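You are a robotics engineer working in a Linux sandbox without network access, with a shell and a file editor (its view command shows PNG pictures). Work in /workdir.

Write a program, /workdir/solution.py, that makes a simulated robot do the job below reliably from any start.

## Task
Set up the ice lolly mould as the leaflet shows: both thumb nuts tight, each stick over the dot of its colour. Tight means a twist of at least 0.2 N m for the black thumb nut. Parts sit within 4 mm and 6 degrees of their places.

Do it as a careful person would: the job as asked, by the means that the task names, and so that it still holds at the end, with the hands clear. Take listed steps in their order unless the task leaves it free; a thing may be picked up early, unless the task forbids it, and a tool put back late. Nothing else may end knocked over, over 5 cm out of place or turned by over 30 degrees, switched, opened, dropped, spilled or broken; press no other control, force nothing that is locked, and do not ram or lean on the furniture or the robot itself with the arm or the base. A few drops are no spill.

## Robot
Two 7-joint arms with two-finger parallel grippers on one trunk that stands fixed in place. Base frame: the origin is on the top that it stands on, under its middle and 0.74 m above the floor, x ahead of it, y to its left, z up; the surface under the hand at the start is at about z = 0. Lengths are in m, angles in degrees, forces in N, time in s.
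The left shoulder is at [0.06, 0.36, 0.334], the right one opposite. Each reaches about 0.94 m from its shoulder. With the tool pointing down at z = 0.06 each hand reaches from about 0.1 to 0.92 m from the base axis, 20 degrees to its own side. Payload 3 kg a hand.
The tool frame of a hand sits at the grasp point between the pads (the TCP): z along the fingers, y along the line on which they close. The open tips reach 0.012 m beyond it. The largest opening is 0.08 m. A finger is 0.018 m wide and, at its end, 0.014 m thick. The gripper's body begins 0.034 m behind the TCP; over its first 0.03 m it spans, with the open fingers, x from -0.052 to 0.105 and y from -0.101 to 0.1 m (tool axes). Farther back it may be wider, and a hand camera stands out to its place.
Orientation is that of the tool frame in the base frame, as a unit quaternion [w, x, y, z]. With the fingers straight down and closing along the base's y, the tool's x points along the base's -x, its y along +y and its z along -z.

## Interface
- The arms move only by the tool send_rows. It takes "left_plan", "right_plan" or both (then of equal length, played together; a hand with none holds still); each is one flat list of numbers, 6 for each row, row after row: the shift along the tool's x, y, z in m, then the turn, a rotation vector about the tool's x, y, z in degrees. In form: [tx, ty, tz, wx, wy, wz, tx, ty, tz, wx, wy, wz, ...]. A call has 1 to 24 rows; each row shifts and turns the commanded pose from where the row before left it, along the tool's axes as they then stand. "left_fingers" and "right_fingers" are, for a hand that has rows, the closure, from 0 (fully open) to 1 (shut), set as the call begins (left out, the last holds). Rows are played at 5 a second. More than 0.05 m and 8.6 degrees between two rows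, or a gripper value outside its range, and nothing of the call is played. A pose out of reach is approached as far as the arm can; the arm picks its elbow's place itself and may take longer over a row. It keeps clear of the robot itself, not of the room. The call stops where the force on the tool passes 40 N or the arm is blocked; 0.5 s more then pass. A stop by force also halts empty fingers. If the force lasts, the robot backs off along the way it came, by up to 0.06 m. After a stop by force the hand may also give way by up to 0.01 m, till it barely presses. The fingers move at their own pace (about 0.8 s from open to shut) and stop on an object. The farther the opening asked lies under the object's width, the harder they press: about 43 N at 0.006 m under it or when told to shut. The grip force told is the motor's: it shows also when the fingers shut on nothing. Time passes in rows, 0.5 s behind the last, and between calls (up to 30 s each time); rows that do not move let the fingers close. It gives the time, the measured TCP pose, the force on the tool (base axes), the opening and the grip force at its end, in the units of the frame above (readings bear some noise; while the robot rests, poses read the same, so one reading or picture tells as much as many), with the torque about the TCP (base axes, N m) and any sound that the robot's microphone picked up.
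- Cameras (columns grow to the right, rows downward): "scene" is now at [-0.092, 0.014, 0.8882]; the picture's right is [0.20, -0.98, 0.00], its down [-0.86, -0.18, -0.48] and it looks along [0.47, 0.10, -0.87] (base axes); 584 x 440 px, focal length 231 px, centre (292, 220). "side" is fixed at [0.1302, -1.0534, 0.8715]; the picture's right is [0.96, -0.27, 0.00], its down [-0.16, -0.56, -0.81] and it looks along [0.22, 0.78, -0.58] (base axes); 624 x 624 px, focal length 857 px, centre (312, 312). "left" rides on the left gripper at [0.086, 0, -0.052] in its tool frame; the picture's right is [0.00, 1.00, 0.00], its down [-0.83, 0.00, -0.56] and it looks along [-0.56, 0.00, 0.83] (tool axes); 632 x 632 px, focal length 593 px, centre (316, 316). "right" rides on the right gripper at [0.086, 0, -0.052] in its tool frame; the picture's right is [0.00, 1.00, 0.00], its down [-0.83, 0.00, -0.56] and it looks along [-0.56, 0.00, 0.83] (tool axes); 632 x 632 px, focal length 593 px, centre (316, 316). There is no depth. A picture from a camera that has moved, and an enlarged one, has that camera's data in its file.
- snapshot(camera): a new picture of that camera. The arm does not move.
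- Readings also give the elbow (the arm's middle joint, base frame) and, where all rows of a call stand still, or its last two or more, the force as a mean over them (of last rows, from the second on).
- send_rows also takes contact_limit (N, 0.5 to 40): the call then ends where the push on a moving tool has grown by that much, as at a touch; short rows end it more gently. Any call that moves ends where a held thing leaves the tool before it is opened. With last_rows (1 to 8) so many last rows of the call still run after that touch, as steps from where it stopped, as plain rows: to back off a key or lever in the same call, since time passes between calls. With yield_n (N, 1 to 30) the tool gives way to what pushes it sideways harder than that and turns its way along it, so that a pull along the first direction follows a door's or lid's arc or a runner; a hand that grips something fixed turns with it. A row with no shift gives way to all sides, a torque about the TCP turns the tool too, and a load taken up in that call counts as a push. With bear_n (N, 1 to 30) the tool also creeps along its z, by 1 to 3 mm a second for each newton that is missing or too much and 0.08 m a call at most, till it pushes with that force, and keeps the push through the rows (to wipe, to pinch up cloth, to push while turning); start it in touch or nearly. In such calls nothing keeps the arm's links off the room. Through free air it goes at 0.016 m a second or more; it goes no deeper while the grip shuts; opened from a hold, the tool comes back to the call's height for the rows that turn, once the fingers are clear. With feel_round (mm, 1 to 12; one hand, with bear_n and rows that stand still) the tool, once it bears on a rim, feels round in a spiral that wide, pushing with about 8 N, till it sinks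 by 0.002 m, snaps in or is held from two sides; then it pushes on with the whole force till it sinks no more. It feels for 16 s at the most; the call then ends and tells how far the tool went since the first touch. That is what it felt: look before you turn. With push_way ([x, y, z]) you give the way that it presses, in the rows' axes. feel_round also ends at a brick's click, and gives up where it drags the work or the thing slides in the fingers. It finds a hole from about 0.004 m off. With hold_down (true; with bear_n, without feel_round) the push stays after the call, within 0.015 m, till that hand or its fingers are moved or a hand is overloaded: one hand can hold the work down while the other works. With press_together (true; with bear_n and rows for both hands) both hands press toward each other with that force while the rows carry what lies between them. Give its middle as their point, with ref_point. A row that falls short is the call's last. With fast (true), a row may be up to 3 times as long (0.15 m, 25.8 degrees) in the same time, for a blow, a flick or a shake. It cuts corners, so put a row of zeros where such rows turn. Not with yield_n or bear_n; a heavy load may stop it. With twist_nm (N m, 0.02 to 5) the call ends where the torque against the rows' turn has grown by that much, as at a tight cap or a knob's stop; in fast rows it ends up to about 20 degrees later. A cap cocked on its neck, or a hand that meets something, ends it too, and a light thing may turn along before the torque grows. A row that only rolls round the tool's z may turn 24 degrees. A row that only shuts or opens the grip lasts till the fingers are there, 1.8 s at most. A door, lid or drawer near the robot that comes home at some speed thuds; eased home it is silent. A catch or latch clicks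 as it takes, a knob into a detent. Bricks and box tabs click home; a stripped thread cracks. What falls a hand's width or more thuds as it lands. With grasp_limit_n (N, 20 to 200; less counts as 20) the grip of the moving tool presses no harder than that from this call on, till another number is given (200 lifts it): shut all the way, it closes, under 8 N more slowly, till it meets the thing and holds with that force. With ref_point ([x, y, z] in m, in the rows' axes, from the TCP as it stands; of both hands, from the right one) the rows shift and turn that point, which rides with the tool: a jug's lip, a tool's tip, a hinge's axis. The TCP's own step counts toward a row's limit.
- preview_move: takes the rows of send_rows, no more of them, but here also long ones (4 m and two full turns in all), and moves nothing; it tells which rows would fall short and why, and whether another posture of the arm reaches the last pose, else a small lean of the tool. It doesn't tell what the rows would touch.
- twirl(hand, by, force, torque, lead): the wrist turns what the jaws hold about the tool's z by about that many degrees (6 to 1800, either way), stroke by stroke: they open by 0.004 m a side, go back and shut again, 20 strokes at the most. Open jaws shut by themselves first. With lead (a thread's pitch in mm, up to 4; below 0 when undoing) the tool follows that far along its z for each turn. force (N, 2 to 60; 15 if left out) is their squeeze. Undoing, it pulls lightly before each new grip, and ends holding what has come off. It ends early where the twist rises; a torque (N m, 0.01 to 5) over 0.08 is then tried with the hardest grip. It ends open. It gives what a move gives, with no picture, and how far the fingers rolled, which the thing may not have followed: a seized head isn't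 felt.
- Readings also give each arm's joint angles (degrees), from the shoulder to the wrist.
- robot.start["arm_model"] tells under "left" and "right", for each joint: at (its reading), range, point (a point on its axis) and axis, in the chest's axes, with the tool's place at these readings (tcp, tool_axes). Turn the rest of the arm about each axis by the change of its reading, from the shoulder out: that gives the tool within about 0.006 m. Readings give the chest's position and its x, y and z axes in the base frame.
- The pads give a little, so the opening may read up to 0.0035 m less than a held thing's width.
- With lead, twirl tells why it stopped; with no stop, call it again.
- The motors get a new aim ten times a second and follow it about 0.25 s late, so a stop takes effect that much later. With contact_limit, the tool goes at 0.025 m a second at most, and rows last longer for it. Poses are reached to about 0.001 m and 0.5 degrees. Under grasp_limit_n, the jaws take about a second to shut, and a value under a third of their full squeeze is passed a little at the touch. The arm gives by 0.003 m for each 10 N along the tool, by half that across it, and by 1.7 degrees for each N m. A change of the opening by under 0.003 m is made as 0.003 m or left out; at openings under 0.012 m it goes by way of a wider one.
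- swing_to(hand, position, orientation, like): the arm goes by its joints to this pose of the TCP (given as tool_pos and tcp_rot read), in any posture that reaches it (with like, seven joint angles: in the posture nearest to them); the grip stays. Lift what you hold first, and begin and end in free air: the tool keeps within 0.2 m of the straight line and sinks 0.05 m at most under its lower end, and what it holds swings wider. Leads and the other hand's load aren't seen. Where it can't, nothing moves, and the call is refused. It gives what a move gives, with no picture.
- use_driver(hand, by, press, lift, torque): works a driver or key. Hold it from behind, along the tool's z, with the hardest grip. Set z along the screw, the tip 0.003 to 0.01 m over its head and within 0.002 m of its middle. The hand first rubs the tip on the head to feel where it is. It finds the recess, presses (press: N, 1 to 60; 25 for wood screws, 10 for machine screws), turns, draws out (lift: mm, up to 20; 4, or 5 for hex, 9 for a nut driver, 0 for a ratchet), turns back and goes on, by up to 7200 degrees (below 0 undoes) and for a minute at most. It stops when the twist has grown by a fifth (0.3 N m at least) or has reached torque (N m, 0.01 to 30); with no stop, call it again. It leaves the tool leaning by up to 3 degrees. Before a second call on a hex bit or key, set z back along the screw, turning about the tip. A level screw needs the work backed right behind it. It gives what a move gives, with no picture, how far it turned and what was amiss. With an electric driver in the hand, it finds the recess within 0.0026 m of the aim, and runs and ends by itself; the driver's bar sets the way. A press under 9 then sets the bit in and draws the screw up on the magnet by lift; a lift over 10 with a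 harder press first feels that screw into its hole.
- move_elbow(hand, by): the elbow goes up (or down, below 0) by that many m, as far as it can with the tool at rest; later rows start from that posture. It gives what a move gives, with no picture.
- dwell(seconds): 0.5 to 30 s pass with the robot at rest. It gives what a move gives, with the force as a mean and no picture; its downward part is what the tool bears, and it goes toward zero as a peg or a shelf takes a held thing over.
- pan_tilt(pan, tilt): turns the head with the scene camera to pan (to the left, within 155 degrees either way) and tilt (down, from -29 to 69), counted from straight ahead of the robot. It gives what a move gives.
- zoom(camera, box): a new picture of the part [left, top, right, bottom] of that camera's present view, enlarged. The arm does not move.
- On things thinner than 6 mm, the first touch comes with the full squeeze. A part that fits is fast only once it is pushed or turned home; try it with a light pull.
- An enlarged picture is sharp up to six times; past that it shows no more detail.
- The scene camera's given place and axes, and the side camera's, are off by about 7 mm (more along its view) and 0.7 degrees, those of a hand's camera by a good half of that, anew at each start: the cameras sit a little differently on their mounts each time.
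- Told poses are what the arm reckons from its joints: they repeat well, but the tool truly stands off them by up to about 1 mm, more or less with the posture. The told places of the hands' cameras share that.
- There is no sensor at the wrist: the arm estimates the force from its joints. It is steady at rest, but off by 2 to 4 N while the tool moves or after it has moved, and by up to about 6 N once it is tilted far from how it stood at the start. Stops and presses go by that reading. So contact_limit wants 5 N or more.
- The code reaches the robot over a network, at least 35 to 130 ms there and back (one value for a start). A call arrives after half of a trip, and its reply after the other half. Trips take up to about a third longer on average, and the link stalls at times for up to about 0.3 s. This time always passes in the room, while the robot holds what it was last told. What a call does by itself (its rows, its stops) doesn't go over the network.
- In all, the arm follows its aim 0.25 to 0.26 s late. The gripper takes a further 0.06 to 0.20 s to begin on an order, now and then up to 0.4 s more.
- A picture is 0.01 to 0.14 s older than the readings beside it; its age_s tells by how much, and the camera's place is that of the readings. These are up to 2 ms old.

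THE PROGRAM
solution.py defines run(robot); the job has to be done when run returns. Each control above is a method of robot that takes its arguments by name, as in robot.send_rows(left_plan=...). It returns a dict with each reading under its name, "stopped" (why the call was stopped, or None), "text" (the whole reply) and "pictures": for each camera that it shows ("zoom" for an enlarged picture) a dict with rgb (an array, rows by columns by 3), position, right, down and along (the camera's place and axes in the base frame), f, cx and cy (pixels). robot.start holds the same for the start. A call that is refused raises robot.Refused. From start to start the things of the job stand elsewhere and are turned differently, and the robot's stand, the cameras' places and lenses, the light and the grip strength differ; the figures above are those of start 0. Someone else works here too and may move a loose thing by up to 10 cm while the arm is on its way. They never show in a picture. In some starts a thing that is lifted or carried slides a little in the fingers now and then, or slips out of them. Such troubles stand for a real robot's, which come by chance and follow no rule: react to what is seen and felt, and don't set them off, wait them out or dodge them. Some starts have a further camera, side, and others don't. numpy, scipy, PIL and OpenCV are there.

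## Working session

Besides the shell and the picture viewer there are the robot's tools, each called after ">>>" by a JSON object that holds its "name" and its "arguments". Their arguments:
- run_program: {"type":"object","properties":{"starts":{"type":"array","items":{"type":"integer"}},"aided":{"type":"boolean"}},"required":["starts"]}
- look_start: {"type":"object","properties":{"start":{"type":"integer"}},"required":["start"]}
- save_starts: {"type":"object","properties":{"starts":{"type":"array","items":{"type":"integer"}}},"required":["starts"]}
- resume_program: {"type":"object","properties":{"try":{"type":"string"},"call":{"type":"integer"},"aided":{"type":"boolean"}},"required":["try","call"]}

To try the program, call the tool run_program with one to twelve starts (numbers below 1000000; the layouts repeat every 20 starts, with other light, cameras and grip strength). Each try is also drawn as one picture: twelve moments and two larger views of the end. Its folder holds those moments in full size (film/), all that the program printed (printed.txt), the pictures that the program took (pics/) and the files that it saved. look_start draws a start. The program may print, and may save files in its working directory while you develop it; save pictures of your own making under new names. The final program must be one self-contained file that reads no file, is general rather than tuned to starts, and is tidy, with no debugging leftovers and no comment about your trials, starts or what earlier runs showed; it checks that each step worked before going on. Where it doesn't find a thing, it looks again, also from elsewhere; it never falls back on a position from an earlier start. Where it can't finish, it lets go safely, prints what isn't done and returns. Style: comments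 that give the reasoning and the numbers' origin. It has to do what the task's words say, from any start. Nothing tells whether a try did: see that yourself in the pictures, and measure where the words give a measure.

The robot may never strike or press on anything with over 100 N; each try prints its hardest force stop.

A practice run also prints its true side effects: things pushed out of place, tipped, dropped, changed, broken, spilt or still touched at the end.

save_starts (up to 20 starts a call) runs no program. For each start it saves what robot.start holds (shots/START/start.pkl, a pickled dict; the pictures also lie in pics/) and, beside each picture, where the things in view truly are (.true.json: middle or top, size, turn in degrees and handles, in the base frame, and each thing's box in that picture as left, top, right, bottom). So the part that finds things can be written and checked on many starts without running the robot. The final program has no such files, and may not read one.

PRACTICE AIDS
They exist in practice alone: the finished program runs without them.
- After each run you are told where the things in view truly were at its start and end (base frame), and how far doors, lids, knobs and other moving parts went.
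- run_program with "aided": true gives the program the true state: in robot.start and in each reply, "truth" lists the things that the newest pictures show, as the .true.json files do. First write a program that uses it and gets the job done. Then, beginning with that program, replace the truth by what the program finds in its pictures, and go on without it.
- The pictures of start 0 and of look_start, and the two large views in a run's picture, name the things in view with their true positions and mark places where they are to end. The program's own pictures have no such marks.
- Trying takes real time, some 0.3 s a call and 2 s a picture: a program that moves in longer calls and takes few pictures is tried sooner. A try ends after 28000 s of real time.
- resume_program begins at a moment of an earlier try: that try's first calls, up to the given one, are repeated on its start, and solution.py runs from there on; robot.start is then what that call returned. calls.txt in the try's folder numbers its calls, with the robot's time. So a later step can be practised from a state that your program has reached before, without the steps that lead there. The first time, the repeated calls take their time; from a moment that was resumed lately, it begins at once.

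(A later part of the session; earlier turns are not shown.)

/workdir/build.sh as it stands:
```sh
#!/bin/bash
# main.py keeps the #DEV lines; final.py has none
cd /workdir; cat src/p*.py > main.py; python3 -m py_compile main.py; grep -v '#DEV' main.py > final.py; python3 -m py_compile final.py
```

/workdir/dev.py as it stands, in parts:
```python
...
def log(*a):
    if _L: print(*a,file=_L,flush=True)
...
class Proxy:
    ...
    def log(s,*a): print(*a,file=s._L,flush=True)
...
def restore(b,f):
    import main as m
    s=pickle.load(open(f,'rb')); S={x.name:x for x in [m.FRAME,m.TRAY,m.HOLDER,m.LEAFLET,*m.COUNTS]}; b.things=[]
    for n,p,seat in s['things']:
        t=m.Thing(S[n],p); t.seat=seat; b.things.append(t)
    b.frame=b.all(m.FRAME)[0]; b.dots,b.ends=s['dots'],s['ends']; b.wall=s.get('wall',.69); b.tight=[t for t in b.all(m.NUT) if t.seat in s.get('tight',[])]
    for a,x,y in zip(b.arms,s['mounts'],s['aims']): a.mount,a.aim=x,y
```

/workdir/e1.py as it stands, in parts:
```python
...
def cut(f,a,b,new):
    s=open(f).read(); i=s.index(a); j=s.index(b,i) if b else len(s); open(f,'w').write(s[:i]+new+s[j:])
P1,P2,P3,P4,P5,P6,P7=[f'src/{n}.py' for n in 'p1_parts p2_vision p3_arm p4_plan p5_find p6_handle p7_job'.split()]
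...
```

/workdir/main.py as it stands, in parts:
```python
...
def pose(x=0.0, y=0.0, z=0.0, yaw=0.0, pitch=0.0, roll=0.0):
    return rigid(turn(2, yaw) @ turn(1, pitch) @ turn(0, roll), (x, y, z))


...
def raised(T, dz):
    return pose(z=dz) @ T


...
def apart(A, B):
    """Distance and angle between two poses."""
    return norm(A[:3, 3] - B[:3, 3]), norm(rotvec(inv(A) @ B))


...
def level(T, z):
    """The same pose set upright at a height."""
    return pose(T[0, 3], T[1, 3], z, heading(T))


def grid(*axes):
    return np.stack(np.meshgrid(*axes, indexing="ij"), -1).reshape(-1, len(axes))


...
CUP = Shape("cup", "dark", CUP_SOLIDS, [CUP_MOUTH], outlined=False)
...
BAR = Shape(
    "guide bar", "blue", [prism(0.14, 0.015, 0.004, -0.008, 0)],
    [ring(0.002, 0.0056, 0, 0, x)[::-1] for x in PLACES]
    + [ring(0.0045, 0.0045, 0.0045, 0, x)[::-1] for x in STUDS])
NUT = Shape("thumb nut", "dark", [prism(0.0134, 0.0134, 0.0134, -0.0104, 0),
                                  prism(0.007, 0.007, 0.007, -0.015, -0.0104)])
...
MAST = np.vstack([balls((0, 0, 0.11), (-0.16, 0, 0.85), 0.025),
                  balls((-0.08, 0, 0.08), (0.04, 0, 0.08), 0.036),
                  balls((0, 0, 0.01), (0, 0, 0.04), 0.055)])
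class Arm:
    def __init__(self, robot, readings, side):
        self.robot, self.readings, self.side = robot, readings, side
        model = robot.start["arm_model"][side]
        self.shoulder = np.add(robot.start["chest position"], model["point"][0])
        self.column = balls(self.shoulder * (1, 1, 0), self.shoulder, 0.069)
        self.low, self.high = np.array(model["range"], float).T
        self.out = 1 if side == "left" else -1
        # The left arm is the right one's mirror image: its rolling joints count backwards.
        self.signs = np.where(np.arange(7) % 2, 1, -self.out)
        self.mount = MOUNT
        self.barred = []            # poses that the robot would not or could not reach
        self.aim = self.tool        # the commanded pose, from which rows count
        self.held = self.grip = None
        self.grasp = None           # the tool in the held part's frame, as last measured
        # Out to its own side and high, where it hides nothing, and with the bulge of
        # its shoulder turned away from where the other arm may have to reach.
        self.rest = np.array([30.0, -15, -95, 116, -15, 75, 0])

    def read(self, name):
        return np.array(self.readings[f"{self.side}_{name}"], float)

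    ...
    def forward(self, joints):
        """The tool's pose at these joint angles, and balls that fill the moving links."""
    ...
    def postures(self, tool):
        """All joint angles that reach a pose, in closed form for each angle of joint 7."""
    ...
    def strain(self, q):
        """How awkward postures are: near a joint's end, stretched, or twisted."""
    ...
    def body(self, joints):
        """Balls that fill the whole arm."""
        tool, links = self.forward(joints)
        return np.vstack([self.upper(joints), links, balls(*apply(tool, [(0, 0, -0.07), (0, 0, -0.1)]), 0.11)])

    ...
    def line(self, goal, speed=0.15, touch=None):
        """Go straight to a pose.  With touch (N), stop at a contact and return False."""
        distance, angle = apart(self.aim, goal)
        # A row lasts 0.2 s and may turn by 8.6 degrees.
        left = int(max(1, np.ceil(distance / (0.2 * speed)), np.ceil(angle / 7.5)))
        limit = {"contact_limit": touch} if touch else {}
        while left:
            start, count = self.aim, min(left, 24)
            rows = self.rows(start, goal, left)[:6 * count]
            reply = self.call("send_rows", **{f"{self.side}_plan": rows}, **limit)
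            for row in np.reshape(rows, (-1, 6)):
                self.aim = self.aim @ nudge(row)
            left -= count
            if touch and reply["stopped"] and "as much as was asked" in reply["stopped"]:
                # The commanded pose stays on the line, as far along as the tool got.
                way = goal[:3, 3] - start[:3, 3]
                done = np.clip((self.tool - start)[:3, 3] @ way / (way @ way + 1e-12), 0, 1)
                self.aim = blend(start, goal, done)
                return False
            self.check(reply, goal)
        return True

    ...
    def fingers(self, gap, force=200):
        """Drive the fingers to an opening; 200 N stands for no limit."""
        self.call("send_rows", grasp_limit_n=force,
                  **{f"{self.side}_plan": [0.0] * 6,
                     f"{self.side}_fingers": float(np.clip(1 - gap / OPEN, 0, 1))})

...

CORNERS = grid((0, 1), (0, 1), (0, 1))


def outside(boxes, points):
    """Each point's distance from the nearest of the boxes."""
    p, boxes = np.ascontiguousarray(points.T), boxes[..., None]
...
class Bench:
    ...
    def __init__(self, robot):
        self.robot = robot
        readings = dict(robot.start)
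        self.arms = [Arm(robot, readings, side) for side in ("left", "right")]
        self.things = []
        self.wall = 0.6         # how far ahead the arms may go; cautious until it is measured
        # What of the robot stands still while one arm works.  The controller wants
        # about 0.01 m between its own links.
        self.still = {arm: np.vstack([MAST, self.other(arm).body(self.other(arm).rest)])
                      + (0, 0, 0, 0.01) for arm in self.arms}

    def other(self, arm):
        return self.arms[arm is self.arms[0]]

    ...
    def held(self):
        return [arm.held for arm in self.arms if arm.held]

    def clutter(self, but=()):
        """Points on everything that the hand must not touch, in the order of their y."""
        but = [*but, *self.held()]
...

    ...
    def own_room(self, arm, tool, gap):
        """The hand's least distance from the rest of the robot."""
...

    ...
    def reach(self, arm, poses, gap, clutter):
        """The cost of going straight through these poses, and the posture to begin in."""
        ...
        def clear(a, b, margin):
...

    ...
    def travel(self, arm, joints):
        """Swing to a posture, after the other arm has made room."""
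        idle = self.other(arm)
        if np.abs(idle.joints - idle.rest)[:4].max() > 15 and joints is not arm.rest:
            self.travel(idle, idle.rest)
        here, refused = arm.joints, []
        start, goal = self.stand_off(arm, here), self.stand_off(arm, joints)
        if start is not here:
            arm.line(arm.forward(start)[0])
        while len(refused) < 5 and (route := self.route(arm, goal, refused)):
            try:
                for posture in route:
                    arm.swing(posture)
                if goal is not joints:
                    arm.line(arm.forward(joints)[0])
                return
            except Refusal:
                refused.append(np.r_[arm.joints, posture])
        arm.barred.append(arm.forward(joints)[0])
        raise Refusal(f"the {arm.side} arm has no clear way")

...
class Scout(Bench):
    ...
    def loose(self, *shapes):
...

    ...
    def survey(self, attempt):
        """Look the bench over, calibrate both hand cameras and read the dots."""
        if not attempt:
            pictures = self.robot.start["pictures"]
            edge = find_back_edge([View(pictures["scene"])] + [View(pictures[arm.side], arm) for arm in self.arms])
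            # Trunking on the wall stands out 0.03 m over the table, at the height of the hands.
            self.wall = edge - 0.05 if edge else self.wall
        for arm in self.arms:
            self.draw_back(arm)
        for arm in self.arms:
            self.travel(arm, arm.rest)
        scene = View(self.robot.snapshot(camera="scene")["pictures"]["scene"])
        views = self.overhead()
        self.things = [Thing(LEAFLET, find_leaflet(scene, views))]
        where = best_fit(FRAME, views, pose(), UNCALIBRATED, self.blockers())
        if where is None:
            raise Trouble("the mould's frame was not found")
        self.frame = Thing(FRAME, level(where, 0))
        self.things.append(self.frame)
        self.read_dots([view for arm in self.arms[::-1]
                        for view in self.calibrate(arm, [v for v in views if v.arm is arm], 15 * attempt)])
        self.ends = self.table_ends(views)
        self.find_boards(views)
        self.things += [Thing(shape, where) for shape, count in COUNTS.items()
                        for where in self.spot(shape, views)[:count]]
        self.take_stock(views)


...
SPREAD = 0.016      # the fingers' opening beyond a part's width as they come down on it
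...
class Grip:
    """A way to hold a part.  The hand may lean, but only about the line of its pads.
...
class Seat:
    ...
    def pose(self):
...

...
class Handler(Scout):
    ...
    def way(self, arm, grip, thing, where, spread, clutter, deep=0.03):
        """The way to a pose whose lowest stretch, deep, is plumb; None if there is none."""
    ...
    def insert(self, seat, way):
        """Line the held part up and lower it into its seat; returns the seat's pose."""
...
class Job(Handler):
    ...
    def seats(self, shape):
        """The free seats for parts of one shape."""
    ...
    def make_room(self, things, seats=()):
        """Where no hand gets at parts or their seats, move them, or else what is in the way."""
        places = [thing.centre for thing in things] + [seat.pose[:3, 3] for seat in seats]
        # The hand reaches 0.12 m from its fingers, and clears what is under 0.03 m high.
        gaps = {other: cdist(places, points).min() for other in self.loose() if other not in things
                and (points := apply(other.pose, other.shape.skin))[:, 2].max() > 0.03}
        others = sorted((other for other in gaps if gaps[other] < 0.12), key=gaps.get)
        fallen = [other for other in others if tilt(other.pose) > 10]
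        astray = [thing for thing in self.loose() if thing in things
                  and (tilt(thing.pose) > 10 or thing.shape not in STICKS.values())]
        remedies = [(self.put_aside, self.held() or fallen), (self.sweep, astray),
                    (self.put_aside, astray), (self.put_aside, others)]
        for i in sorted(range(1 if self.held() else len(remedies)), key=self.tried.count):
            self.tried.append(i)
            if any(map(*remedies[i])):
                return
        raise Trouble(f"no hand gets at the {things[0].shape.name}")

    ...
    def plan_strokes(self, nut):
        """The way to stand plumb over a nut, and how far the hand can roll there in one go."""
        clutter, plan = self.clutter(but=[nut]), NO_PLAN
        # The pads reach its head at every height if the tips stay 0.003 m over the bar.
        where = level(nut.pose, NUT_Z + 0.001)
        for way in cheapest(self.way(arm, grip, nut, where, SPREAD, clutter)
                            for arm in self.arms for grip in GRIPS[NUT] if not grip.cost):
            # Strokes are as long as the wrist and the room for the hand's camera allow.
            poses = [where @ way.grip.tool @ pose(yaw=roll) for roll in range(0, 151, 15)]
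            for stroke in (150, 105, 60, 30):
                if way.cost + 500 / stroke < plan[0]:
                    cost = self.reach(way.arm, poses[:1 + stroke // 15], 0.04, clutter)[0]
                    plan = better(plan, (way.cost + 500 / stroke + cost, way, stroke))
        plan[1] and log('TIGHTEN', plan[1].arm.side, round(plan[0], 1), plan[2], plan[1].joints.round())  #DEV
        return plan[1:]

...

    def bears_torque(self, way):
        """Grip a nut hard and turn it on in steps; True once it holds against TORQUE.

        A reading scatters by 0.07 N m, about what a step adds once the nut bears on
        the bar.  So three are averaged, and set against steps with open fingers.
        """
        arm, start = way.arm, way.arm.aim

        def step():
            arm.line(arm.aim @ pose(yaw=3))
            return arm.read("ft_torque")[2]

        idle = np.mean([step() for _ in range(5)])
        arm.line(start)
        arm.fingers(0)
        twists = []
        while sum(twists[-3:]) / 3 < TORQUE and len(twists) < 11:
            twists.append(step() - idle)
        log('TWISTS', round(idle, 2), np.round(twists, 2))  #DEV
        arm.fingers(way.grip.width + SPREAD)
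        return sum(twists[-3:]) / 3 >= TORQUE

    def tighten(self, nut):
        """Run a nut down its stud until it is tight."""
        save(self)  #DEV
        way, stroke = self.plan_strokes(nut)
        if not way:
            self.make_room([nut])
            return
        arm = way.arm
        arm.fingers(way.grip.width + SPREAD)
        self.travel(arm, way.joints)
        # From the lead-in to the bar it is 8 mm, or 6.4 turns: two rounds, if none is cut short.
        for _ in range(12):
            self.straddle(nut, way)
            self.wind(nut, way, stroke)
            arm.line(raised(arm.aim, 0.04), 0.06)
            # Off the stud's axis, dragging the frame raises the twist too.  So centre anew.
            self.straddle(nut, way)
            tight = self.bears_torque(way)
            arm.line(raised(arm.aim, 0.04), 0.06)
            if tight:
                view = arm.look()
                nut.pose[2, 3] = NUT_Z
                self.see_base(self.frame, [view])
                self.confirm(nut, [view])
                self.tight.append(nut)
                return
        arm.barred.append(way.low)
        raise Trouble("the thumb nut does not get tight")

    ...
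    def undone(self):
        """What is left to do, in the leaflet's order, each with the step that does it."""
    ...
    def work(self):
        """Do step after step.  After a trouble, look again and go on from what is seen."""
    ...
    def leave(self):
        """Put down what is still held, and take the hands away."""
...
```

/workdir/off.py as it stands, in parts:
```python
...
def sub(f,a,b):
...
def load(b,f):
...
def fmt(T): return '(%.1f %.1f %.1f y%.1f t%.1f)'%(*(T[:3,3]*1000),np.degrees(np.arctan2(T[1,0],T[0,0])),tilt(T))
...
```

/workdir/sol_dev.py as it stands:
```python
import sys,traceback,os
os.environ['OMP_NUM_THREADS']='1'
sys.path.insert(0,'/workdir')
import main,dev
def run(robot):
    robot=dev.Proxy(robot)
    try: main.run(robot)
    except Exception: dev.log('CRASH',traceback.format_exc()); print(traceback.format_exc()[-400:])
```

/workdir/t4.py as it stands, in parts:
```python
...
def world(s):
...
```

```bash
cd /workdir; cat > sol_res.py <<'E'
import sys,traceback,os,glob
os.environ['OMP_NUM_THREADS']='1'
sys.path.insert(0,'/workdir')
import main,dev
from main import *
STATE='024_start43/state0245'
def run(robot):
    robot=dev.Proxy(robot)
    b=Job(robot); dev.restore(b,f'/workdir/runs/{STATE}.pkl')
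    for a in b.arms: a.aim=a.tool
    rv=b.review; n=[0]
    def review():
        n[0]+=1
        if n[0]>5: raise RuntimeError('enough')
        rv()
    b.review=review
    try:
        b.work(); b.leave(); print([u[0] for u in b.undone()])
    except Exception: dev.log('CRASH',traceback.format_exc()); print(traceback.format_exc()[-300:])
E
cp sol_res.py solution.py
```

```text
(no output)
```

>>> {"name": "resume_program", "arguments": {"try": "024_start43", "call": 245, "aided": true}}

```text
start 43: the program ran to its end; ended at 1755 s after 671 calls; force stops 0; side effects: none; picture: runs/026_start43/film.png
truly, at the start (base frame, m): lolly mould frame middle [0.22, 0.016, 0.056], turned 16.0 degrees; lolly mould cup middle [0.33, 0.531, 0.041], turned 74.0 degrees; lolly stick middle [0.335, -0.237, 0.055], turned -84.0 degrees; lolly mould cup middle [0.285, 0.33, 0.045], turned -90.0 degrees; lolly stick middle [0.408, -0.169, 0.055], turned -84.0 degrees; lolly mould cup middle [0.438, -0.046, 0.041], turned -154.0 degrees; lolly stick middle [0.341, -0.296, 0.055], turned -84.0 degrees; lolly mould cup middle [0.224, 0.158, 0.041], turned -101.0 degrees; lolly stick middle [0.415, -0.228, 0.055], turned -84.0 degrees; lolly mould cup middle [0.405, 0.33, 0.045], turned -90.0 degrees; lolly stick middle [0.421, -0.288, 0.055], turned -84.0 degrees; lolly mould cup middle [0.458, 0.023, 0.041], turned -110.0 degrees; lolly stick middle [0.329, -0.177, 0.055], turned -84.0 degrees; stick guide bar middle [0.328, -0.361, 0.034], turned 6.0 degrees; black thumb nut middle [0.226, -0.201, 0.028], turned -84.0 degrees; black thumb nut middle [0.234, -0.28, 0.028], turned -84.0 degrees
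truly, at the end (base frame, m): lolly mould frame middle [0.216, 0.021, 0.056], turned 17.0 degrees; lolly mould cup middle [0.302, 0.046, 0.05], turned -163.0 degrees; lolly stick middle [0.234, 0.026, 0.09], turned 17.0 degrees; lolly mould cup middle [0.234, 0.027, 0.05], turned 17.0 degrees; lolly stick middle [0.165, 0.006, 0.09], turned 16.0 degrees; lolly mould cup middle [0.268, 0.036, 0.05], turned -163.0 degrees; lolly stick middle [0.268, 0.037, 0.09], turned -164.0 degrees; lolly mould cup middle [0.199, 0.016, 0.05], turned 17.0 degrees; lolly stick middle [0.13, -0.004, 0.09], turned -164.0 degrees; lolly mould cup middle [0.165, 0.005, 0.05], turned 17.0 degrees; lolly stick middle [0.199, 0.016, 0.09], turned 17.0 degrees; lolly mould cup middle [0.13, -0.005, 0.05], turned -163.0 degrees; lolly stick middle [0.303, 0.047, 0.09], turned -163.0 degrees; stick guide bar middle [0.217, 0.021, 0.095], turned -164.0 degrees; black thumb nut middle [0.095, -0.015, 0.107], turned 57.0 degrees; black thumb nut middle [0.337, 0.057, 0.107], turned -168.0 degrees
Trouble: the yellow stick slipped out of the fingers.
[]
```

```bash
cd /workdir; grep -E '^(PLAN|DETOUR|TIGHTEN|TROUBLE|CRASH|EASE|PUSH|INSPECT|TWISTS|entry|felt)|leant' runs/026_start43/log.txt | cut -c1-190
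```

```text
PUSH cup left True 0 0 [-52.  30.   0.] (482.6 121.9 24.0 y180.0 t180.0)
INSPECT cup [431. 152.  20.] 3 (439.0 188.9 17.7 y87.0 t81.1) 0.8
DETOUR cup right 4.7 4.8 -70 True (0.0 0.0 -60.0 y0.0 t0.0) (439.0 189.2 16.0 y85.5 t84.4) (540.0 -380.8 16.0 y-90.0 t84.4)
INSPECT cup [ 540. -340.   20.] 3 (539.7 -380.7 16.7 y-53.9 t84.3) 0.75
DETOUR cup right 2.3 2.1 -30 True (0.0 0.0 -11.0 y0.0 t0.0) (540.0 -380.7 16.0 y-90.6 t84.4) (390.0 80.0 82.0 y180.0 t0.0)
PLAN cup right 0.0 1.6 0 0 0 (0.0 0.0 -11.0 y180.0 t0.0) (390.0 80.0 82.0 y180.0 t0.0)
entry (0, 0) 7.8
PLAN guide bar left 1.3 0.6 0 0 0 (-30.0 0.0 -6.8 y180.0 t0.0) (327.1 -361.5 37.9 y5.7 t0.0)
entry (0, 0) 7.7
PLAN thumb nut left 0.4 0.1 0 0 1 (0.0 0.0 -13.0 y75.0 t0.0) (233.3 -280.2 34.9 y148.9 t0.0)
entry (0, 0) 3.0
felt 3.1
TIGHTEN left 3.3 150 [ 48.  -7.  -0. 154.  -0.  33.  66.]
TWISTS 0.02 [ 0.2   0.14  0.11  0.01  0.1   0.08 -0.01  0.03  0.09  0.11  0.09]
TWISTS 0.18 [ 0.14  0.09  0.09  0.1   0.05 -0.04 -0.05  0.19  0.37  0.37  0.26]
PLAN thumb nut left 0.0 3.3 0 0 0 (0.0 0.0 -13.0 y-75.0 t0.0) (225.6 -200.6 34.9 y60.8 t0.0)
entry (0, 0) 3.0
felt 3.0
entry (1.3, 0.7) -1.3
felt 3.3
TIGHTEN right 18.3 60 [  97.  -18.  -15.  165.   -8.   33. -107.]
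TWISTS 0.04 [-0.16 -0.19 -0.14 -0.13 -0.18 -0.14 -0.14  0.01 -0.08 -0.19 -0.09]
TWISTS -0.1 [ 0.13  0.13  0.08 -0.06  0.13  0.31  0.28  0.16  0.31  0.32  0.38]
PLAN pink stick left 0.0 0.1 0 0 3 (0.0 0.0 -20.0 y90.0 t0.0) (335.5 -240.0 107.0 y-84.5 t2.3)
entry (0, 0) 8.6
PLAN pink stick left 0.1 3.3 0 0 0 (0.0 0.0 -20.0 y-90.0 t0.0) (415.0 -232.1 107.0 y-83.5 t2.9)
entry (0, 0) 8.0
PLAN yellow stick left 0.0 0.0 0 0 5 (0.0 0.0 -20.0 y90.0 t0.0) (330.0 -175.8 107.0 y-84.4 t0.6)
entry (0, 0) 8.5
PLAN yellow stick left 0.0 0.3 0 0 1 (0.0 0.0 -20.0 y90.0 t0.0) (408.9 -166.8 107.0 y-84.0 t0.5)
TROUBLE the yellow stick slipped out of the fingers
INSPECT yellow stick [ 416. -180.   20.] 3 (409.4 -172.4 106.2 y-83.5 t3.9) 0.78
PLAN yellow stick left 0.0 0.3 0 0 1 (0.0 0.0 -20.0 y90.0 t0.0) (409.4 -172.4 106.2 y-83.5 t3.9)
entry (0, 0) 8.1
PLAN green stick left 0.3 0.0 0 0 4 (0.0 0.0 -20.0 y90.0 t0.0) (341.2 -299.3 107.0 y-84.6 t2.2)
entry (0, 0) 7.6
PLAN green stick left 0.6 0.2 0 0 2 (0.0 0.0 -20.0 y90.0 t0.0) (419.4 -290.5 107.0 y-85.0 t1.1)
entry (0, 0) 8.2
```

```bash
cd /workdir && cat > t5.py <<'E'
import pickle,glob,sys
for f in sorted(glob.glob(f'runs/{sys.argv[1]}/snap*_twirl.pkl')):
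    r=pickle.load(open(f,'rb'))
    print(f[-14:-10],[(t['centre'],t['yaw']) for t in r['truth'] if 'nut' in t['name'] and t['centre'][2]>.09 or 'frame' in t['name']])
E
python3 t5.py 026_start43; grep -n 'twirl.*stopped' runs/026_start43/log.txt | cut -c1-260; grep -B26 TWISTS runs/026_start43/log.txt | tail -27 | sed 's/send_rows//' | cut -c1-170
```

```text
0180 [([0.218, 0.019, 0.056], 18.0), ([0.338, 0.057, 0.114], -146.0)]
0201 [([0.218, 0.019, 0.056], 18.0), ([0.338, 0.057, 0.11], 95.0)]
0225 [([0.218, 0.019, 0.056], 18.0), ([0.338, 0.057, 0.11], 62.0)]
0244 [([0.218, 0.019, 0.056], 18.0), ([0.338, 0.058, 0.107], -164.0)]
0268 [([0.218, 0.019, 0.056], 18.0), ([0.338, 0.058, 0.107], -167.0)]
0316 [([0.217, 0.022, 0.056], 17.0), ([0.096, -0.014, 0.114], 83.0), ([0.338, 0.058, 0.107], -169.0)]
0361 [([0.216, 0.021, 0.056], 17.0), ([0.096, -0.015, 0.11], -37.0), ([0.337, 0.057, 0.107], -168.0)]
0385 [([0.216, 0.021, 0.056], 17.0), ([0.095, -0.015, 0.11], -72.0), ([0.337, 0.057, 0.107], -168.0)]
0422 [([0.216, 0.021, 0.056], 17.0), ([0.095, -0.015, 0.107], 69.0), ([0.337, 0.057, 0.107], -168.0)]
0446 [([0.216, 0.021, 0.056], 17.0), ([0.095, -0.015, 0.107], 57.0), ([0.337, 0.057, 0.107], -168.0)]
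310:  #241 955.6 (663) twirl l {'by': 150, 'torque': 0.32, 'lead': 1.25} p[0.3378, 0.058, 0.1141] F[-0.9, 0.6, -1.0] g0.0415/0.1 q[20, 4, 27, 154, -4, 23, -1] !! fingers rolled: 63.0 strokes: 3 stopped: the twist at the wrist rose to the torque asked for
534:  #419 1402.7 (1381) twirl r {'by': 60, 'torque': 0.32, 'lead': 1.25} p[0.0951, -0.0146, 0.1135] F[-0.9, -2.2, 0.7] g0.0406/0.0 q[60, -6, 26, 166, 8, 19, -103] !! fingers rolled: 48.0 strokes: 2 stopped: the twist at the wrist rose to the torque asked for
  #419 1402.7 (1381) twirl r {'by': 60, 'torque': 0.32, 'lead': 1.25} p[0.0951, -0.0146, 0.1135] F[-0.9, -2.2, 0.7] g0.0406/0.0 q[60, -6, 26, 166, 8, 19, -103] !! fingers
  #420 1404.0 (1382)  r  p[0.0946, -0.0155, 0.1532] F[-1.0, 0.3, -0.3] g0.0406/0.1 q[63, -15, 25, 165, 13, 29, -107]
  #421 1404.8 (1382)  r  p[0.0946, -0.0153, 0.1536] F[-1.6, 0.2, 0.0] g0.0406/0.1 q[63, -15, 25, 165, 13, 29, -107]
  #422 snapshot {'camera': 'right'}
base guide bar (215.8 20.9 99.0 y16.3 t0.0) (216.1 21.2 97.7 y16.0 t0.1) 0.81
base frame (216.1 21.2 0.0 y16.0 t0.0) (215.5 20.5 -0.0 y16.4 t0.1) 0.85
  #423 1405.9 (1384)  r  p[0.0946, -0.0145, 0.1342] F[1.1, -0.6, 0.5] g0.0406/0.0 q[64, -10, 23, 166, 10, 24, -119]
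  #424 1407.7 (1386)  r {'contact_limit': 8} p[0.0948, -0.0152, 0.1147] F[2.4, 0.3, 0.8] g0.0406/0.1 q[62, -6, 24, 166, 7, 20, -117]
  #425 1408.5 (1386)  r  p[0.0947, -0.0153, 0.1148] F[-0.8, -0.1, 2.0] g0.0406/0.0 q[62, -6, 24, 166, 8, 20, -115]
  #426 1409.3 (1387)  r  p[0.0946, -0.0153, 0.1147] F[0.4, -1.8, 3.2] g0.0406/0.1 q[62, -6, 24, 166, 8, 20, -111]
  #427 1410.1 (1388)  r  p[0.0946, -0.0152, 0.1147] F[1.7, -1.0, 1.7] g0.0406/0.1 q[61, -6, 25, 166, 8, 20, -109]
  #428 1410.8 (1388)  r  p[0.0946, -0.0152, 0.1146] F[1.0, 0.0, 0.9] g0.0406/0.0 q[61, -6, 25, 166, 8, 20, -106]
  #429 1411.6 (1389)  r  p[0.0947, -0.0152, 0.1145] F[-0.2, 0.3, 1.5] g0.0406/0.1 q[61, -6, 25, 166, 8, 20, -103]
  #430 1412.8 (1389)  r  p[0.0947, -0.0151, 0.1145] F[0.3, 0.8, 1.5] g0.0406/0.1 q[62, -6, 24, 166, 7, 20, -117]
  #431 1414.0 (1392)  r {'grasp_limit_n': 200, 'fingers': 1.0} p[0.0946, -0.015, 0.1145] F[-1.3, 0.5, 3.6] g0.0261/25.1 q[62, -6, 24, 166, 7, 20, -117]
  #432 1414.7 (1393)  r  p[0.0946, -0.015, 0.1146] F[1.6, -1.9, 2.2] g0.0258/25.3 q[62, -6, 24, 166, 7, 20, -115]
  #433 1415.5 (1395)  r  p[0.0944, -0.015, 0.1146] F[0.4, -5.0, 3.0] g0.0255/24.9 q[62, -6, 24, 166, 8, 20, -112]
  #434 1416.3 (1397)  r  p[0.0943, -0.0149, 0.1146] F[0.2, 2.4, -0.1] g0.0252/25.4 q[61, -6, 25, 166, 8, 20, -109]
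  #435 1417.0 (1399)  r  p[0.0945, -0.0149, 0.1146] F[0.5, 1.1, 1.2] g0.0246/24.9 q[61, -6, 26, 166, 7, 19, -104]
  #436 1417.8 (1400)  r  p[0.0948, -0.0149, 0.1146] F[1.5, 1.6, -0.1] g0.0246/25.0 q[60, -6, 26, 166, 7, 19, -102]
  #437 1418.7 (1403)  r  p[0.0948, -0.0148, 0.1146] F[-0.7, -3.6, 3.5] g0.0246/25.3 q[60, -6, 26, 166, 8, 20, -100]
  #438 1419.5 (1405)  r  p[0.0947, -0.0148, 0.1146] F[0.0, -3.6, 3.9] g0.0244/25.2 q[60, -6, 26, 166, 8, 20, -97]
  #439 1420.2 (1406)  r  p[0.0947, -0.0148, 0.1146] F[1.3, -1.0, 1.4] g0.0244/25.0 q[60, -6, 26, 166, 8, 20, -94]
  #440 1421.0 (1408)  r  p[0.0947, -0.0147, 0.1146] F[0.4, -4.1, 5.6] g0.0244/25.6 q[59, -6, 27, 166, 8, 20, -92]
  #441 1421.8 (1410)  r  p[0.0947, -0.0147, 0.1146] F[0.7, -2.2, 0.0] g0.0246/24.7 q[59, -6, 27, 166, 8, 20, -88]
  #442 1422.6 (1412)  r  p[0.0947, -0.0147, 0.1146] F[1.7, -0.7, 0.6] g0.0249/24.9 q[59, -6, 28, 166, 8, 20, -86]
TWISTS -0.1 [ 0.13  0.13  0.08 -0.06  0.13  0.31  0.28  0.16  0.31  0.32  0.38]
```

```bash
cd /workdir; for s in 58 45; do grep -B3 '^TT on' runs/025_start$s/log.txt | grep -e rows -e '^TT on' | tail -12 | sed -E 's/.* (g0[^ ]*) .*/\1/; s/\[\(.*\), \(/ /' | paste - - | cut -c1-120; done; grep -B12 TWISTS runs/026_start43/log.txt | sed -E 's/.* g0.0([^ ]*) .*/\1/' | tr '\n' ' ' | sed 's/--/\n/g'; echo; grep -h 'fingers.: 1.0' runs/024*/log.txt runs/019*/log.txt | sed -E 's/.*send_rows (.).* g0[^/]*\/([0-9]*).*/\2/' | sort -n | uniq -c | tr '\n' ' '
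```

```text
g0.0246/31.9	TT on [-0.08  0.18  0.15] [0.5 1.1 0.1] 31.9 63.5  176.0, [0.285, -0.122, 0.107])]
g0.0246/31.6	TT on [0.16 0.22 0.37] [ 2.3 -2.6  0.2] 31.6 60.9  174.0, [0.285, -0.122, 0.107])]
g0.0246/31.6	TT on [0.03 0.3  0.28] [2.3 0.3 0.9] 31.6 57.9  171.0, [0.285, -0.123, 0.107])]
g0.0246/32.1	TT on [0.2  0.5  0.43] [3.1 1.1 0.1] 32.1 54.9  168.0, [0.285, -0.123, 0.107])]
g0.0246/32.0	TT on [0.05 0.18 0.45] [-0.4  2.5  0.4] 32.0 52.0  166.0, [0.286, -0.123, 0.107])]
g0.0246/31.9	TT on [0.04 0.26 0.55] [ 1.5 -1.1 -1.1] 31.9 49.0  163.0, [0.286, -0.122, 0.107])]
g0.0244/31.9	TT on [-0.18  0.33  0.16] [ 1.  -0.7  5.1] 31.9 -110.0  93.0, [0.324, 0.164, 0.107])]
g0.0244/32.4	TT on [-0.26 -0.33  0.04] [0.2 1.7 1.7] 32.4 -113.1  89.0, [0.324, 0.164, 0.107])]
g0.0244/31.6	TT on [-0.39  0.12  0.34] [1. 1. 3.] 31.6 -116.0  87.0, [0.324, 0.164, 0.107])]
g0.0244/31.9	TT on [-0.34 -0.01  0.4 ] [ 1.1 -1.   5.1] 31.9 -118.7  84.0, [0.324, 0.164, 0.107])]
g0.0244/31.5	TT on [-0.34 -0.1   0.48] [-0.5 -0.6  4.8] 31.5 -121.8  81.0, [0.324, 0.164, 0.107])]
g0.0244/32.5	TT on [-0.1   0.05  0.54] [-0.2 -0.5  4.7] 32.5 -124.5  79.0, [0.324, 0.164, 0.107])]
258/24.9 258/24.9 258/25.1 258/25.0 258/24.7 258/24.6 258/25.1 258/24.9 258/25.0 258/24.6 258/25.1 258/24.9 TWISTS 0.02 [ 0.2   0.14  0.11  0.01  0.1   0.08 -0.01  0.03  0.09  0.11  0.09] 
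 264/24.9 264/24.7 264/25.1 261/25.4 258/25.2 255/24.9 252/25.0 249/25.0 244/24.5 246/25.0 246/24.8 249/25.2 TWISTS 0.18 [ 0.14  0.09  0.09  0.1   0.05 -0.04 -0.05  0.19  0.37  0.37  0.26] 
 258/24.6 258/24.8 258/24.8 258/24.8 258/24.9 258/25.6 258/25.1 258/25.3 258/25.2 258/25.0 258/24.8 258/25.2 TWISTS 0.04 [-0.16 -0.19 -0.14 -0.13 -0.18 -0.14 -0.14  0.01 -0.08 -0.19 -0.09] 
 261/25.1 258/25.3 255/24.9 252/25.4 246/24.9 246/25.0 246/25.3 244/25.2 244/25.0 244/25.6 246/24.7 249/24.9 TWISTS -0.1 [ 0.13  0.13  0.08 -0.06  0.13  0.31  0.28  0.16  0.31  0.32  0.38] 
      6 20      10 21       9 24      21 25      16 26       5 27       4 28       5 29      17 31       8 32      13 38      12 39       1 40       5 41       8 42       4 43 
```

```bash
cd /workdir && export OMP_NUM_THREADS=1; cat > e2.py <<'E'
from e1 import *
cut(P7,'    def bears_torque(','    def tighten(','''    def wrench(self, way):
        """Turn a nut on with the jaws as a torque wrench; True once it forces them apart.

        The arm's own torque readings are off by up to 0.2 N m, but the opening is exact.
        The head is an octagon, 0.002 m wider over its corners, with sides of 0.0103 m.  So
        it takes over 0.2 N m to lift even the weakest jaws (20 N) off its flats, and with
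        the pads' friction 0.014 m times their squeeze.
        """
        arm, start, least = way.arm, way.arm.aim, np.inf
        for _ in range(2):      # going back by one side, the jaws meet the head as they left it
            arm.line(start)
            arm.fingers(0, SQUEEZE)
            for roll in range(5, 46, 5):
                least = min(least, arm.gap)
                arm.line(start @ pose(yaw=roll))
                log('WRENCH', roll, arm.gap, arm.read("finger_force"), arm.read("ft_torque")[2])  #DEV
                if forced := arm.gap > least + 0.0013:
                    break
            arm.fingers(way.grip.width + SPREAD)
            if forced:
                break
        return forced

''')
sub(P7,'self.bears_torque(way)','self.wrench(way)')
sub(P7,'for stroke in (150, 105, 60, 30):','for stroke in (150, 105, 75, 45):')
sub(P7,'''NUT_Z =''','''SQUEEZE = 26            # N: the jaws then yield at 0.36 N m; the loose frame stands 0.5
NUT_Z =''')
E
python3 e2.py && ./build.sh; cat t4.py
```

```text
# offline: is there a direct plan for each step of each layout?
from off import *
import json
def world(s):
    class R: Refused=Exception; start=pickle.load(open(f'shots/{s}/start.pkl','rb'))
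    b=Job(R); T=json.load(open(f'shots/{s}/pics/000_scene.true.json'))['things']
    g=lambda n:[t for t in T if t['name'].endswith(n)]
    P=lambda t,z:pose(*t['centre'][:2],z,t['yaw'])
    b.frame=Thing(FRAME,P(g('frame')[0],0)); bar=P(g('bar')[0],.038); tray=bar@pose(0,.09,-.018,-90)
    cy=tray[1,3]+0.3
    b.things=[b.frame,Thing(BAR,bar),Thing(TRAY,tray),Thing(LEAFLET,pose(.533,cy,0)),Thing(HOLDER,pose(.345,cy+.33,.02))]
    b.things+=[Thing(CUP,P(t,t['foot_top_z'][1])) for t in g('cup') if t['tilt']<10]+[Thing(NUT,tray@pose(x,-.085,.015)) for x in (-.08,0)]
    b.things+=[Thing(STICKS[c],tray@pose(x,y,.086)) for (x,y),c in zip(TRAY_SLOTS,'yellow yellow pink pink green green'.split())]
    if s==17: b.things.append(Thing(CUP,pose(.171,.469,0,-179)@RESTS[CUP][1]))
    b.dots=[COLOURS[k] for k in (0,1,2,0,2,1)]; b.ends=(cy-.65,cy+.65); b.wall=.634 if s==16 else .685; return b
if __name__=='__main__':
  for s in map(int,sys.argv[1:]):
    b=world(s); t=time.time(); out=[]
    for sh,n in COUNTS.items():
        for _ in range(n):
            p=b.plan(sh)
            if not p:
                out.append('['+sh.name+' NONE]')
                if b.loose(sh): th=b.loose(sh)[0]; i,seat,_=b.seats(sh)[0]; th.seat=i; th.pose=b.frame.pose@seat
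                continue
            c,th,up,down,i,deep=p; th.seat=i; th.pose=raised(down.where,-0.008*(sh is NUT))
            out.append('%s%.0f/%.1f'%(up.arm.side[0],180-tilt(up.grip.tool),c))
        out.append('|')
    print(s,*out,'%.0fs'%(time.time()-t),flush=True)
```

```bash
cd /workdir && export OMP_NUM_THREADS=1; cat > t6.py <<'E'
from t4 import *
for s in range(20):
    b=world(s); out=[]
    for sh in (CUP,BAR):
        for th,seat in zip(b.loose(sh),b.seats(sh)): th.pose,th.seat=seat.pose,seat.index
    for th,seat in zip(b.loose(NUT),b.seats(NUT)):
        th.pose,th.seat=seat.pose,seat.index
        w,k=b.plan_strokes(th); out.append(w and (w.arm.side,round(float(w.cost),1),k))
    print(s,out,flush=True)
E
time python3 t6.py
```

```text
0 [('right', 0.0, 150), ('right', 0.4, 150)]
1 [('left', 0.0, 150), ('left', 0.3, 150)]
2 [('right', 0.0, 150), ('left', 0.0, 150)]
3 [('right', 3.7, 45), ('left', 0.0, 150)]
4 [('left', 0.7, 150), ('left', 0.0, 150)]
5 [('right', 0.0, 150), ('right', 2.0, 105)]
6 [('right', 0.9, 150), ('left', 0.0, 150)]
7 [('right', 0.0, 150), ('left', 0.0, 150)]
8 [('right', 0.3, 150), ('right', 0.0, 150)]
9 [('left', 0.0, 150), ('left', 0.0, 150)]
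10 [('right', 0.0, 150), ('right', 0.1, 150)]
11 [('left', 0.0, 150), ('left', 0.0, 150)]
12 [('right', 0.5, 150), ('left', 0.1, 150)]
13 [('right', 0.0, 150), ('left', 0.6, 150)]
14 [('right', 0.0, 150), ('left', 0.0, 150)]
15 [('left', 0.0, 150), ('left', 0.1, 150)]
16 [('right', 0.0, 150), ('left', 1.3, 150)]
17 [('right', 0.0, 150), ('left', 0.0, 150)]
18 [None, ('left', 0.0, 150)]
19 [('right', 0.2, 150), ('right', 0.0, 150)]
real	0m27.719s
user	0m24.624s
sys	0m0.255s
```

```bash
cd /workdir && export OMP_NUM_THREADS=1; cat > t6.py <<'E'
from t4 import *
for s in (18,3):
    b=world(s)
    for sh in (CUP,BAR):
        for th,seat in zip(b.loose(sh),b.seats(sh)): th.pose,th.seat=seat.pose,seat.index
    th,seat=b.loose(NUT)[0],b.seats(NUT)[0]; th.pose,th.seat=seat.pose,0
    cl=b.clutter(but=[th]); where=level(th.pose,NUT_Z+.001); print(fmt(where))
    for arm in b.arms:
        o=[]
        for yaw in range(0,360,5):
            tool=where@Grip(pose(0,0,-.013,yaw),0,.026).tool
            own=b.own_room(arm,tool,.042)
            if own>-.015:
                q=arm.postures(tool); c=arm.strain(q)
                if np.isfinite(c).any(): o.append('%d:%.0f/%.1f/%.1f'%(yaw,1000*own,c.min(),b.reach(arm,[tool],.042,cl)[0]))
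        print(s,arm.side,*o)
E
python3 t6.py
```

```text
(34.2 -140.6 115.0 y3.0 t0.0)
18 left 0:1/0.0/inf 5:-1/0.0/inf 10:-3/0.0/inf 15:-5/0.1/inf 20:-5/0.2/inf 25:-3/0.4/inf 30:-0/0.6/inf 35:4/0.8/5.7 40:9/0.9/5.0 45:11/0.7/4.5 50:12/0.5/4.4 55:15/0.3/3.9 60:21/0.2/3.6 65:20/0.1/3.5 70:20/0.0/3.4 75:20/0.0/3.5 80:21/0.0/3.5 85:21/0.0/3.5 90:20/0.0/3.6 95:20/0.0/3.5 100:21/0.0/3.3 105:21/0.0/3.3 110:22/0.0/3.3 115:19/0.0/3.5 120:13/0.0/4.2 125:7/0.0/5.2 130:2/0.0/6.0 135:-2/0.0/inf 140:-4/0.0/inf 145:-5/0.0/inf 150:-4/0.0/inf 155:-2/0.0/inf 160:0/0.0/6.4 165:1/0.0/6.2 170:2/0.0/6.1 175:2/0.0/6.0 180:1/0.0/6.2 185:-1/0.0/inf 190:-3/0.0/inf 195:-5/0.0/inf 200:-5/0.0/inf 205:-3/0.0/inf 210:-0/0.0/inf 215:4/0.0/5.7 220:9/0.0/4.8 225:11/0.0/4.5 230:12/0.0/4.4 235:15/0.0/3.9 240:21/0.0/3.4 245:27/0.0/2.9 250:23/0.0/3.2 255:13/0.0/4.2 260:5/0.0/5.5 265:-1/0.0/inf 270:-6/0.0/inf 275:-7/0.0/inf 280:-6/0.0/inf 285:-5/0.0/inf 290:-5/0.0/inf 295:-7/0.0/inf 300:-7/0.0/inf 305:-3/0.0/inf 310:2/0.0/6.0 315:-2/0.0/inf 320:-4/0.0/inf 325:-5/0.0/inf 330:-4/0.0/inf 335:-2/0.0/inf 340:0/0.0/9.0 345:1/0.0/inf 350:2/0.0/inf 355:2/0.0/inf
18 right
(98.9 -18.7 115.0 y16.0 t0.0)
3 left 0:-11/0.1/inf 5:-3/0.3/inf 10:-4/1.0/inf 15:-6/1.6/inf 20:-8/1.7/inf 25:-10/1.8/inf 30:-11/1.7/inf 35:-14/1.7/inf 95:-15/0.2/inf 100:-10/0.1/inf 105:-2/0.1/inf 110:0/0.2/5.6 115:3/0.1/5.1 120:5/0.1/4.6 125:7/0.2/4.3 130:9/0.1/4.0 135:11/0.1/3.8 140:13/0.2/3.5 145:14/0.1/3.3 150:14/0.1/3.4 155:12/0.2/3.6 160:10/0.1/3.9 165:8/0.1/4.2 170:6/0.2/4.5 175:4/0.1/4.8 180:2/0.1/5.3 185:-1/0.2/inf 190:-4/0.1/inf 195:-6/0.1/inf 200:-8/0.2/inf 205:-10/0.1/inf 210:-11/0.1/inf 215:-14/0.2/inf 275:-15/0.2/inf 280:-10/0.1/inf 285:-2/0.1/inf 290:0/0.2/5.6 295:3/0.1/5.1 300:4/0.1/4.9 305:-5/0.2/inf 310:-13/0.1/inf
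3 right 0:-11/1.1/inf 5:-3/1.1/inf 10:-4/1.1/inf 15:-6/1.1/inf 20:-8/1.1/inf 25:-10/1.1/inf 30:-11/1.1/inf 35:-14/1.1/inf 95:-15/1.1/inf 100:-10/1.1/inf 105:-2/1.1/inf 110:0/1.1/5.1 115:3/1.1/4.5 120:5/1.1/4.1 125:7/1.1/3.8 130:9/1.1/3.5 135:11/1.1/3.3 140:13/1.1/3.0 145:14/1.1/2.7 150:14/1.1/2.9 155:12/1.1/3.1 160:10/1.1/3.4 165:8/1.1/3.7 170:6/1.1/3.9 175:4/1.1/4.3 180:2/1.1/4.8 185:-1/1.1/inf 190:-4/1.1/inf 195:-6/1.1/inf 200:-8/1.1/inf 205:-10/1.1/inf 210:-11/1.1/inf 215:-14/1.1/inf 275:-15/1.6/inf 280:-10/1.7/inf 285:-2/1.9/inf 290:0/2.0/6.0 295:3/1.9/5.5 300:4/1.9/5.4 305:-5/1.7/inf 310:-13/1.6/inf
```

```bash
cd /workdir && export OMP_NUM_THREADS=1; cat > t6.py <<'E'
from t4 import *
for s in (18,):
    b=world(s)
    for sh in (CUP,BAR):
        for th,seat in zip(b.loose(sh),b.seats(sh)): th.pose,th.seat=seat.pose,seat.index
    th,seat=b.loose(NUT)[0],b.seats(NUT)[0]; th.pose,th.seat=seat.pose,0
    cl=b.clutter(but=[th]); where=level(th.pose,NUT_Z+.001); arm=b.arms[0]
    for yaw in range(30,150,15):
        g=Grip(pose(0,0,-.013,yaw),0,.026); tool=where@g.tool
        w=b.way(arm,g,th,where,SPREAD,cl)
        print(yaw,w and round(w.cost,1),[round(1000*b.own_room(arm,raised(tool,z),.042)) for z in (0,.015,.03,.045,.06)],[round(b.reach(arm,[tool@pose(yaw=r) for r in range(0,k+1,15)],.04,cl)[0],1) for k in (30,45,60)])
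E
python3 t6.py; python3 - <<'E'
from PIL import Image
import glob
print(sorted(glob.glob('/workdir/runs/024_start58/film/*')))
E
```

```text
30 None [0, -11, -20, -26, -28] [inf, inf, inf]
45 None [11, 7, 0, -4, -6] [inf, inf, inf]
60 None [21, 9, -5, -17, -28] [inf, inf, inf]
75 None [20, 6, -7, -21, -32] [np.float64(4.5), inf, inf]
90 None [20, 6, -8, -21, -33] [np.float64(3.6), np.float64(4.7), inf]
105 None [21, 10, -3, -15, -26] [np.float64(3.5), np.float64(3.4), np.float64(4.5)]
120 None [13, 4, -3, -7, -9] [np.float64(4.4), np.float64(4.2), np.float64(4.2)]
135 None [-2, -12, -21, -27, -30] [inf, inf, inf]
['/workdir/runs/024_start58/film/00_0s.png', '/workdir/runs/024_start58/film/01_73s.png', '/workdir/runs/024_start58/film/02_196s.png', '/workdir/runs/024_start58/film/03_392s.png', '/workdir/runs/024_start58/film/04_755s.png', '/workdir/runs/024_start58/film/05_1050s.png', '/workdir/runs/024_start58/film/06_1328s.png', '/workdir/runs/024_start58/film/07_1832s.png', '/workdir/runs/024_start58/film/08_2522s.png', '/workdir/runs/024_start58/film/09_3123s.png', '/workdir/runs/024_start58/film/10_3651s.png', '/workdir/runs/024_start58/film/11_4095s.png']
```

```bash
cd /workdir && export OMP_NUM_THREADS=1; cat > e2.py <<'E'
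from e1 import *
cut(P3,'        # Out to its own side and high','\n    def read(','')
sub(P4,'''CORNERS = grid((0, 1), (0, 1), (0, 1))
''','''CORNERS = grid((0, 1), (0, 1), (0, 1))
# An idle arm waits out to its own side and high, where it hides nothing.  The bulge of
# its shoulder leaves the other arm room ahead of it, or in the second posture beside it.
PARKED = np.array([30.0, -15, -95, 116, -15, 75, 0]), np.array([-65.0, -10, 0, 120, 0, 72, 0])
''')
cut(P4,'        # What of the robot stands still','    def other(','''        self.park(PARKED[0])

    def park(self, posture):
        """Choose how an idle arm waits.  The controller wants about 0.01 m between its own links."""
        self.rest = posture
        self.still = {arm: np.vstack([MAST, self.other(arm).body(posture)]) + (0, 0, 0, 0.01) for arm in self.arms}
        return True

''')
for p in (P4,P5,P7):
    s=open(p).read().replace('idle.rest','self.rest').replace('arm.rest','self.rest'); open(p,'w').write(s)
cut(P7,'        remedies = [','            self.tried.append','''        postures = [posture for posture in PARKED if posture is not self.rest and self.tried.count(0) < 2]
        remedies = [(self.park, postures), (self.put_aside, self.held() or fallen), (self.sweep, astray),
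                    (self.put_aside, astray), (self.put_aside, others)]
        for i in sorted(range(2 if self.held() else len(remedies)), key=self.tried.count):
''')
sub(P7,'''                    for arm in self.arms:
                        arm.barred.clear()
''','''                    self.park(PARKED[0])
                    for arm in self.arms:
                        arm.barred.clear()
''')
E
python3 e2.py && ./build.sh; cat > t6.py <<'E'
from t4 import *
for s in (18,3):
    b=world(s); out=[]; b.park(PARKED[1]); print([fmt(b.arms[1].forward(q)[0]) for q in PARKED])
    for sh in (CUP,BAR):
        for th,seat in zip(b.loose(sh),b.seats(sh)): th.pose,th.seat=seat.pose,seat.index
    for th,seat in zip(b.loose(NUT),b.seats(NUT)):
        th.pose,th.seat=seat.pose,seat.index
        w,k=b.plan_strokes(th); out.append(w and (w.arm.side,round(float(w.cost),1),k,w.joints))
    print(s,out,flush=True)
E
python3 t6.py
```

```text
['(236.3 -844.1 317.8 y122.0 t168.5)', '(269.6 -809.8 396.0 y115.0 t178.0)']
18 [('left', 3.5, 150, array([ 10.466,  68.723,  89.987, 130.522, -73.518,  76.353,  22.   ])), ('left', 0.0, 150, array([ 63.438,  11.426,   1.684, 129.598,  -0.53 ,  38.982,  83.5  ]))]
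['(236.5 -844.1 317.6 y122.0 t168.5)', '(269.8 -809.8 395.8 y115.0 t178.0)']
3 [('right', 3.7, 45, array([ 82.417, -18.315,   1.271, 165.683,   0.741,  32.63 , -98.   ])), ('left', 0.0, 150, array([ 49.7  ,  -5.813,  -2.022, 152.524,  -0.373,  33.286,  79.   ]))]
```

```bash
cd /workdir && for d in runs/024_* runs/017_*; do echo $d $(grep -E '^  #[0-9]+ [0-9.]+ \(' $d/log.txt | tail -1 | cut -d' ' -f3-5) $(stat -c %y $d/start.pkl $d/log.txt | cut -c12-19); done
```

```text
runs/024_start43 #400 698.4 (843) 00:25:21 00:39:24
runs/024_start45 #559 1142.8 (1501) 00:25:12 00:50:13
runs/024_start51 #723 1524.0 (2019) 00:25:22 00:59:00
runs/024_start56 #583 1418.9 (1945) 00:25:12 00:57:36
runs/024_start57 #891 2108.6 (2838) 00:25:12 01:12:30
runs/024_start58 #1526 4095.0 (6167) 00:25:11 02:07:58
runs/017_start1 #343 715.1 (996) 17:54:00 18:10:35
runs/017_start11 #138 219.8 (317) 17:53:59 17:59:18
runs/017_start12 #413 738.5 (1070) 17:54:11 18:12:29
runs/017_start16 #3 3.7 (2) 17:54:11 17:54:13
runs/017_start17 #417 711.5 (1045) 17:53:49 18:11:49
runs/017_start18 #53 88.5 (81) 17:54:13 17:55:38
runs/017_start19 #123 230.6 (344) 17:53:59 17:59:43
runs/017_start2 #414 735.0 (1086) 17:53:48 18:12:21
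runs/017_start4 #567 1027.8 (1306) 17:53:49 18:15:36
runs/017_start5 #390 725.7 (1089) 17:53:59 18:12:38
runs/017_start6 #342 691.2 (942) 17:53:49 18:09:31
runs/017_start9 #538 879.2 (1189) 17:54:13 18:14:02
```

```bash
cd /workdir; python3 - <<'E'
from off import sub
sub('dev.py',"            s._n+=1\n","            s._n+=1\n            if float(r.get('time') or 0)-float(s.start['time'])>LIMIT: raise RuntimeError('dev time limit')\n")
sub('dev.py',"_L=None\n","_L=None\nLIMIT=2600\n")
E
cp sol_dev.py solution.py; cp -r src src_026
```

```text
(no output)
```

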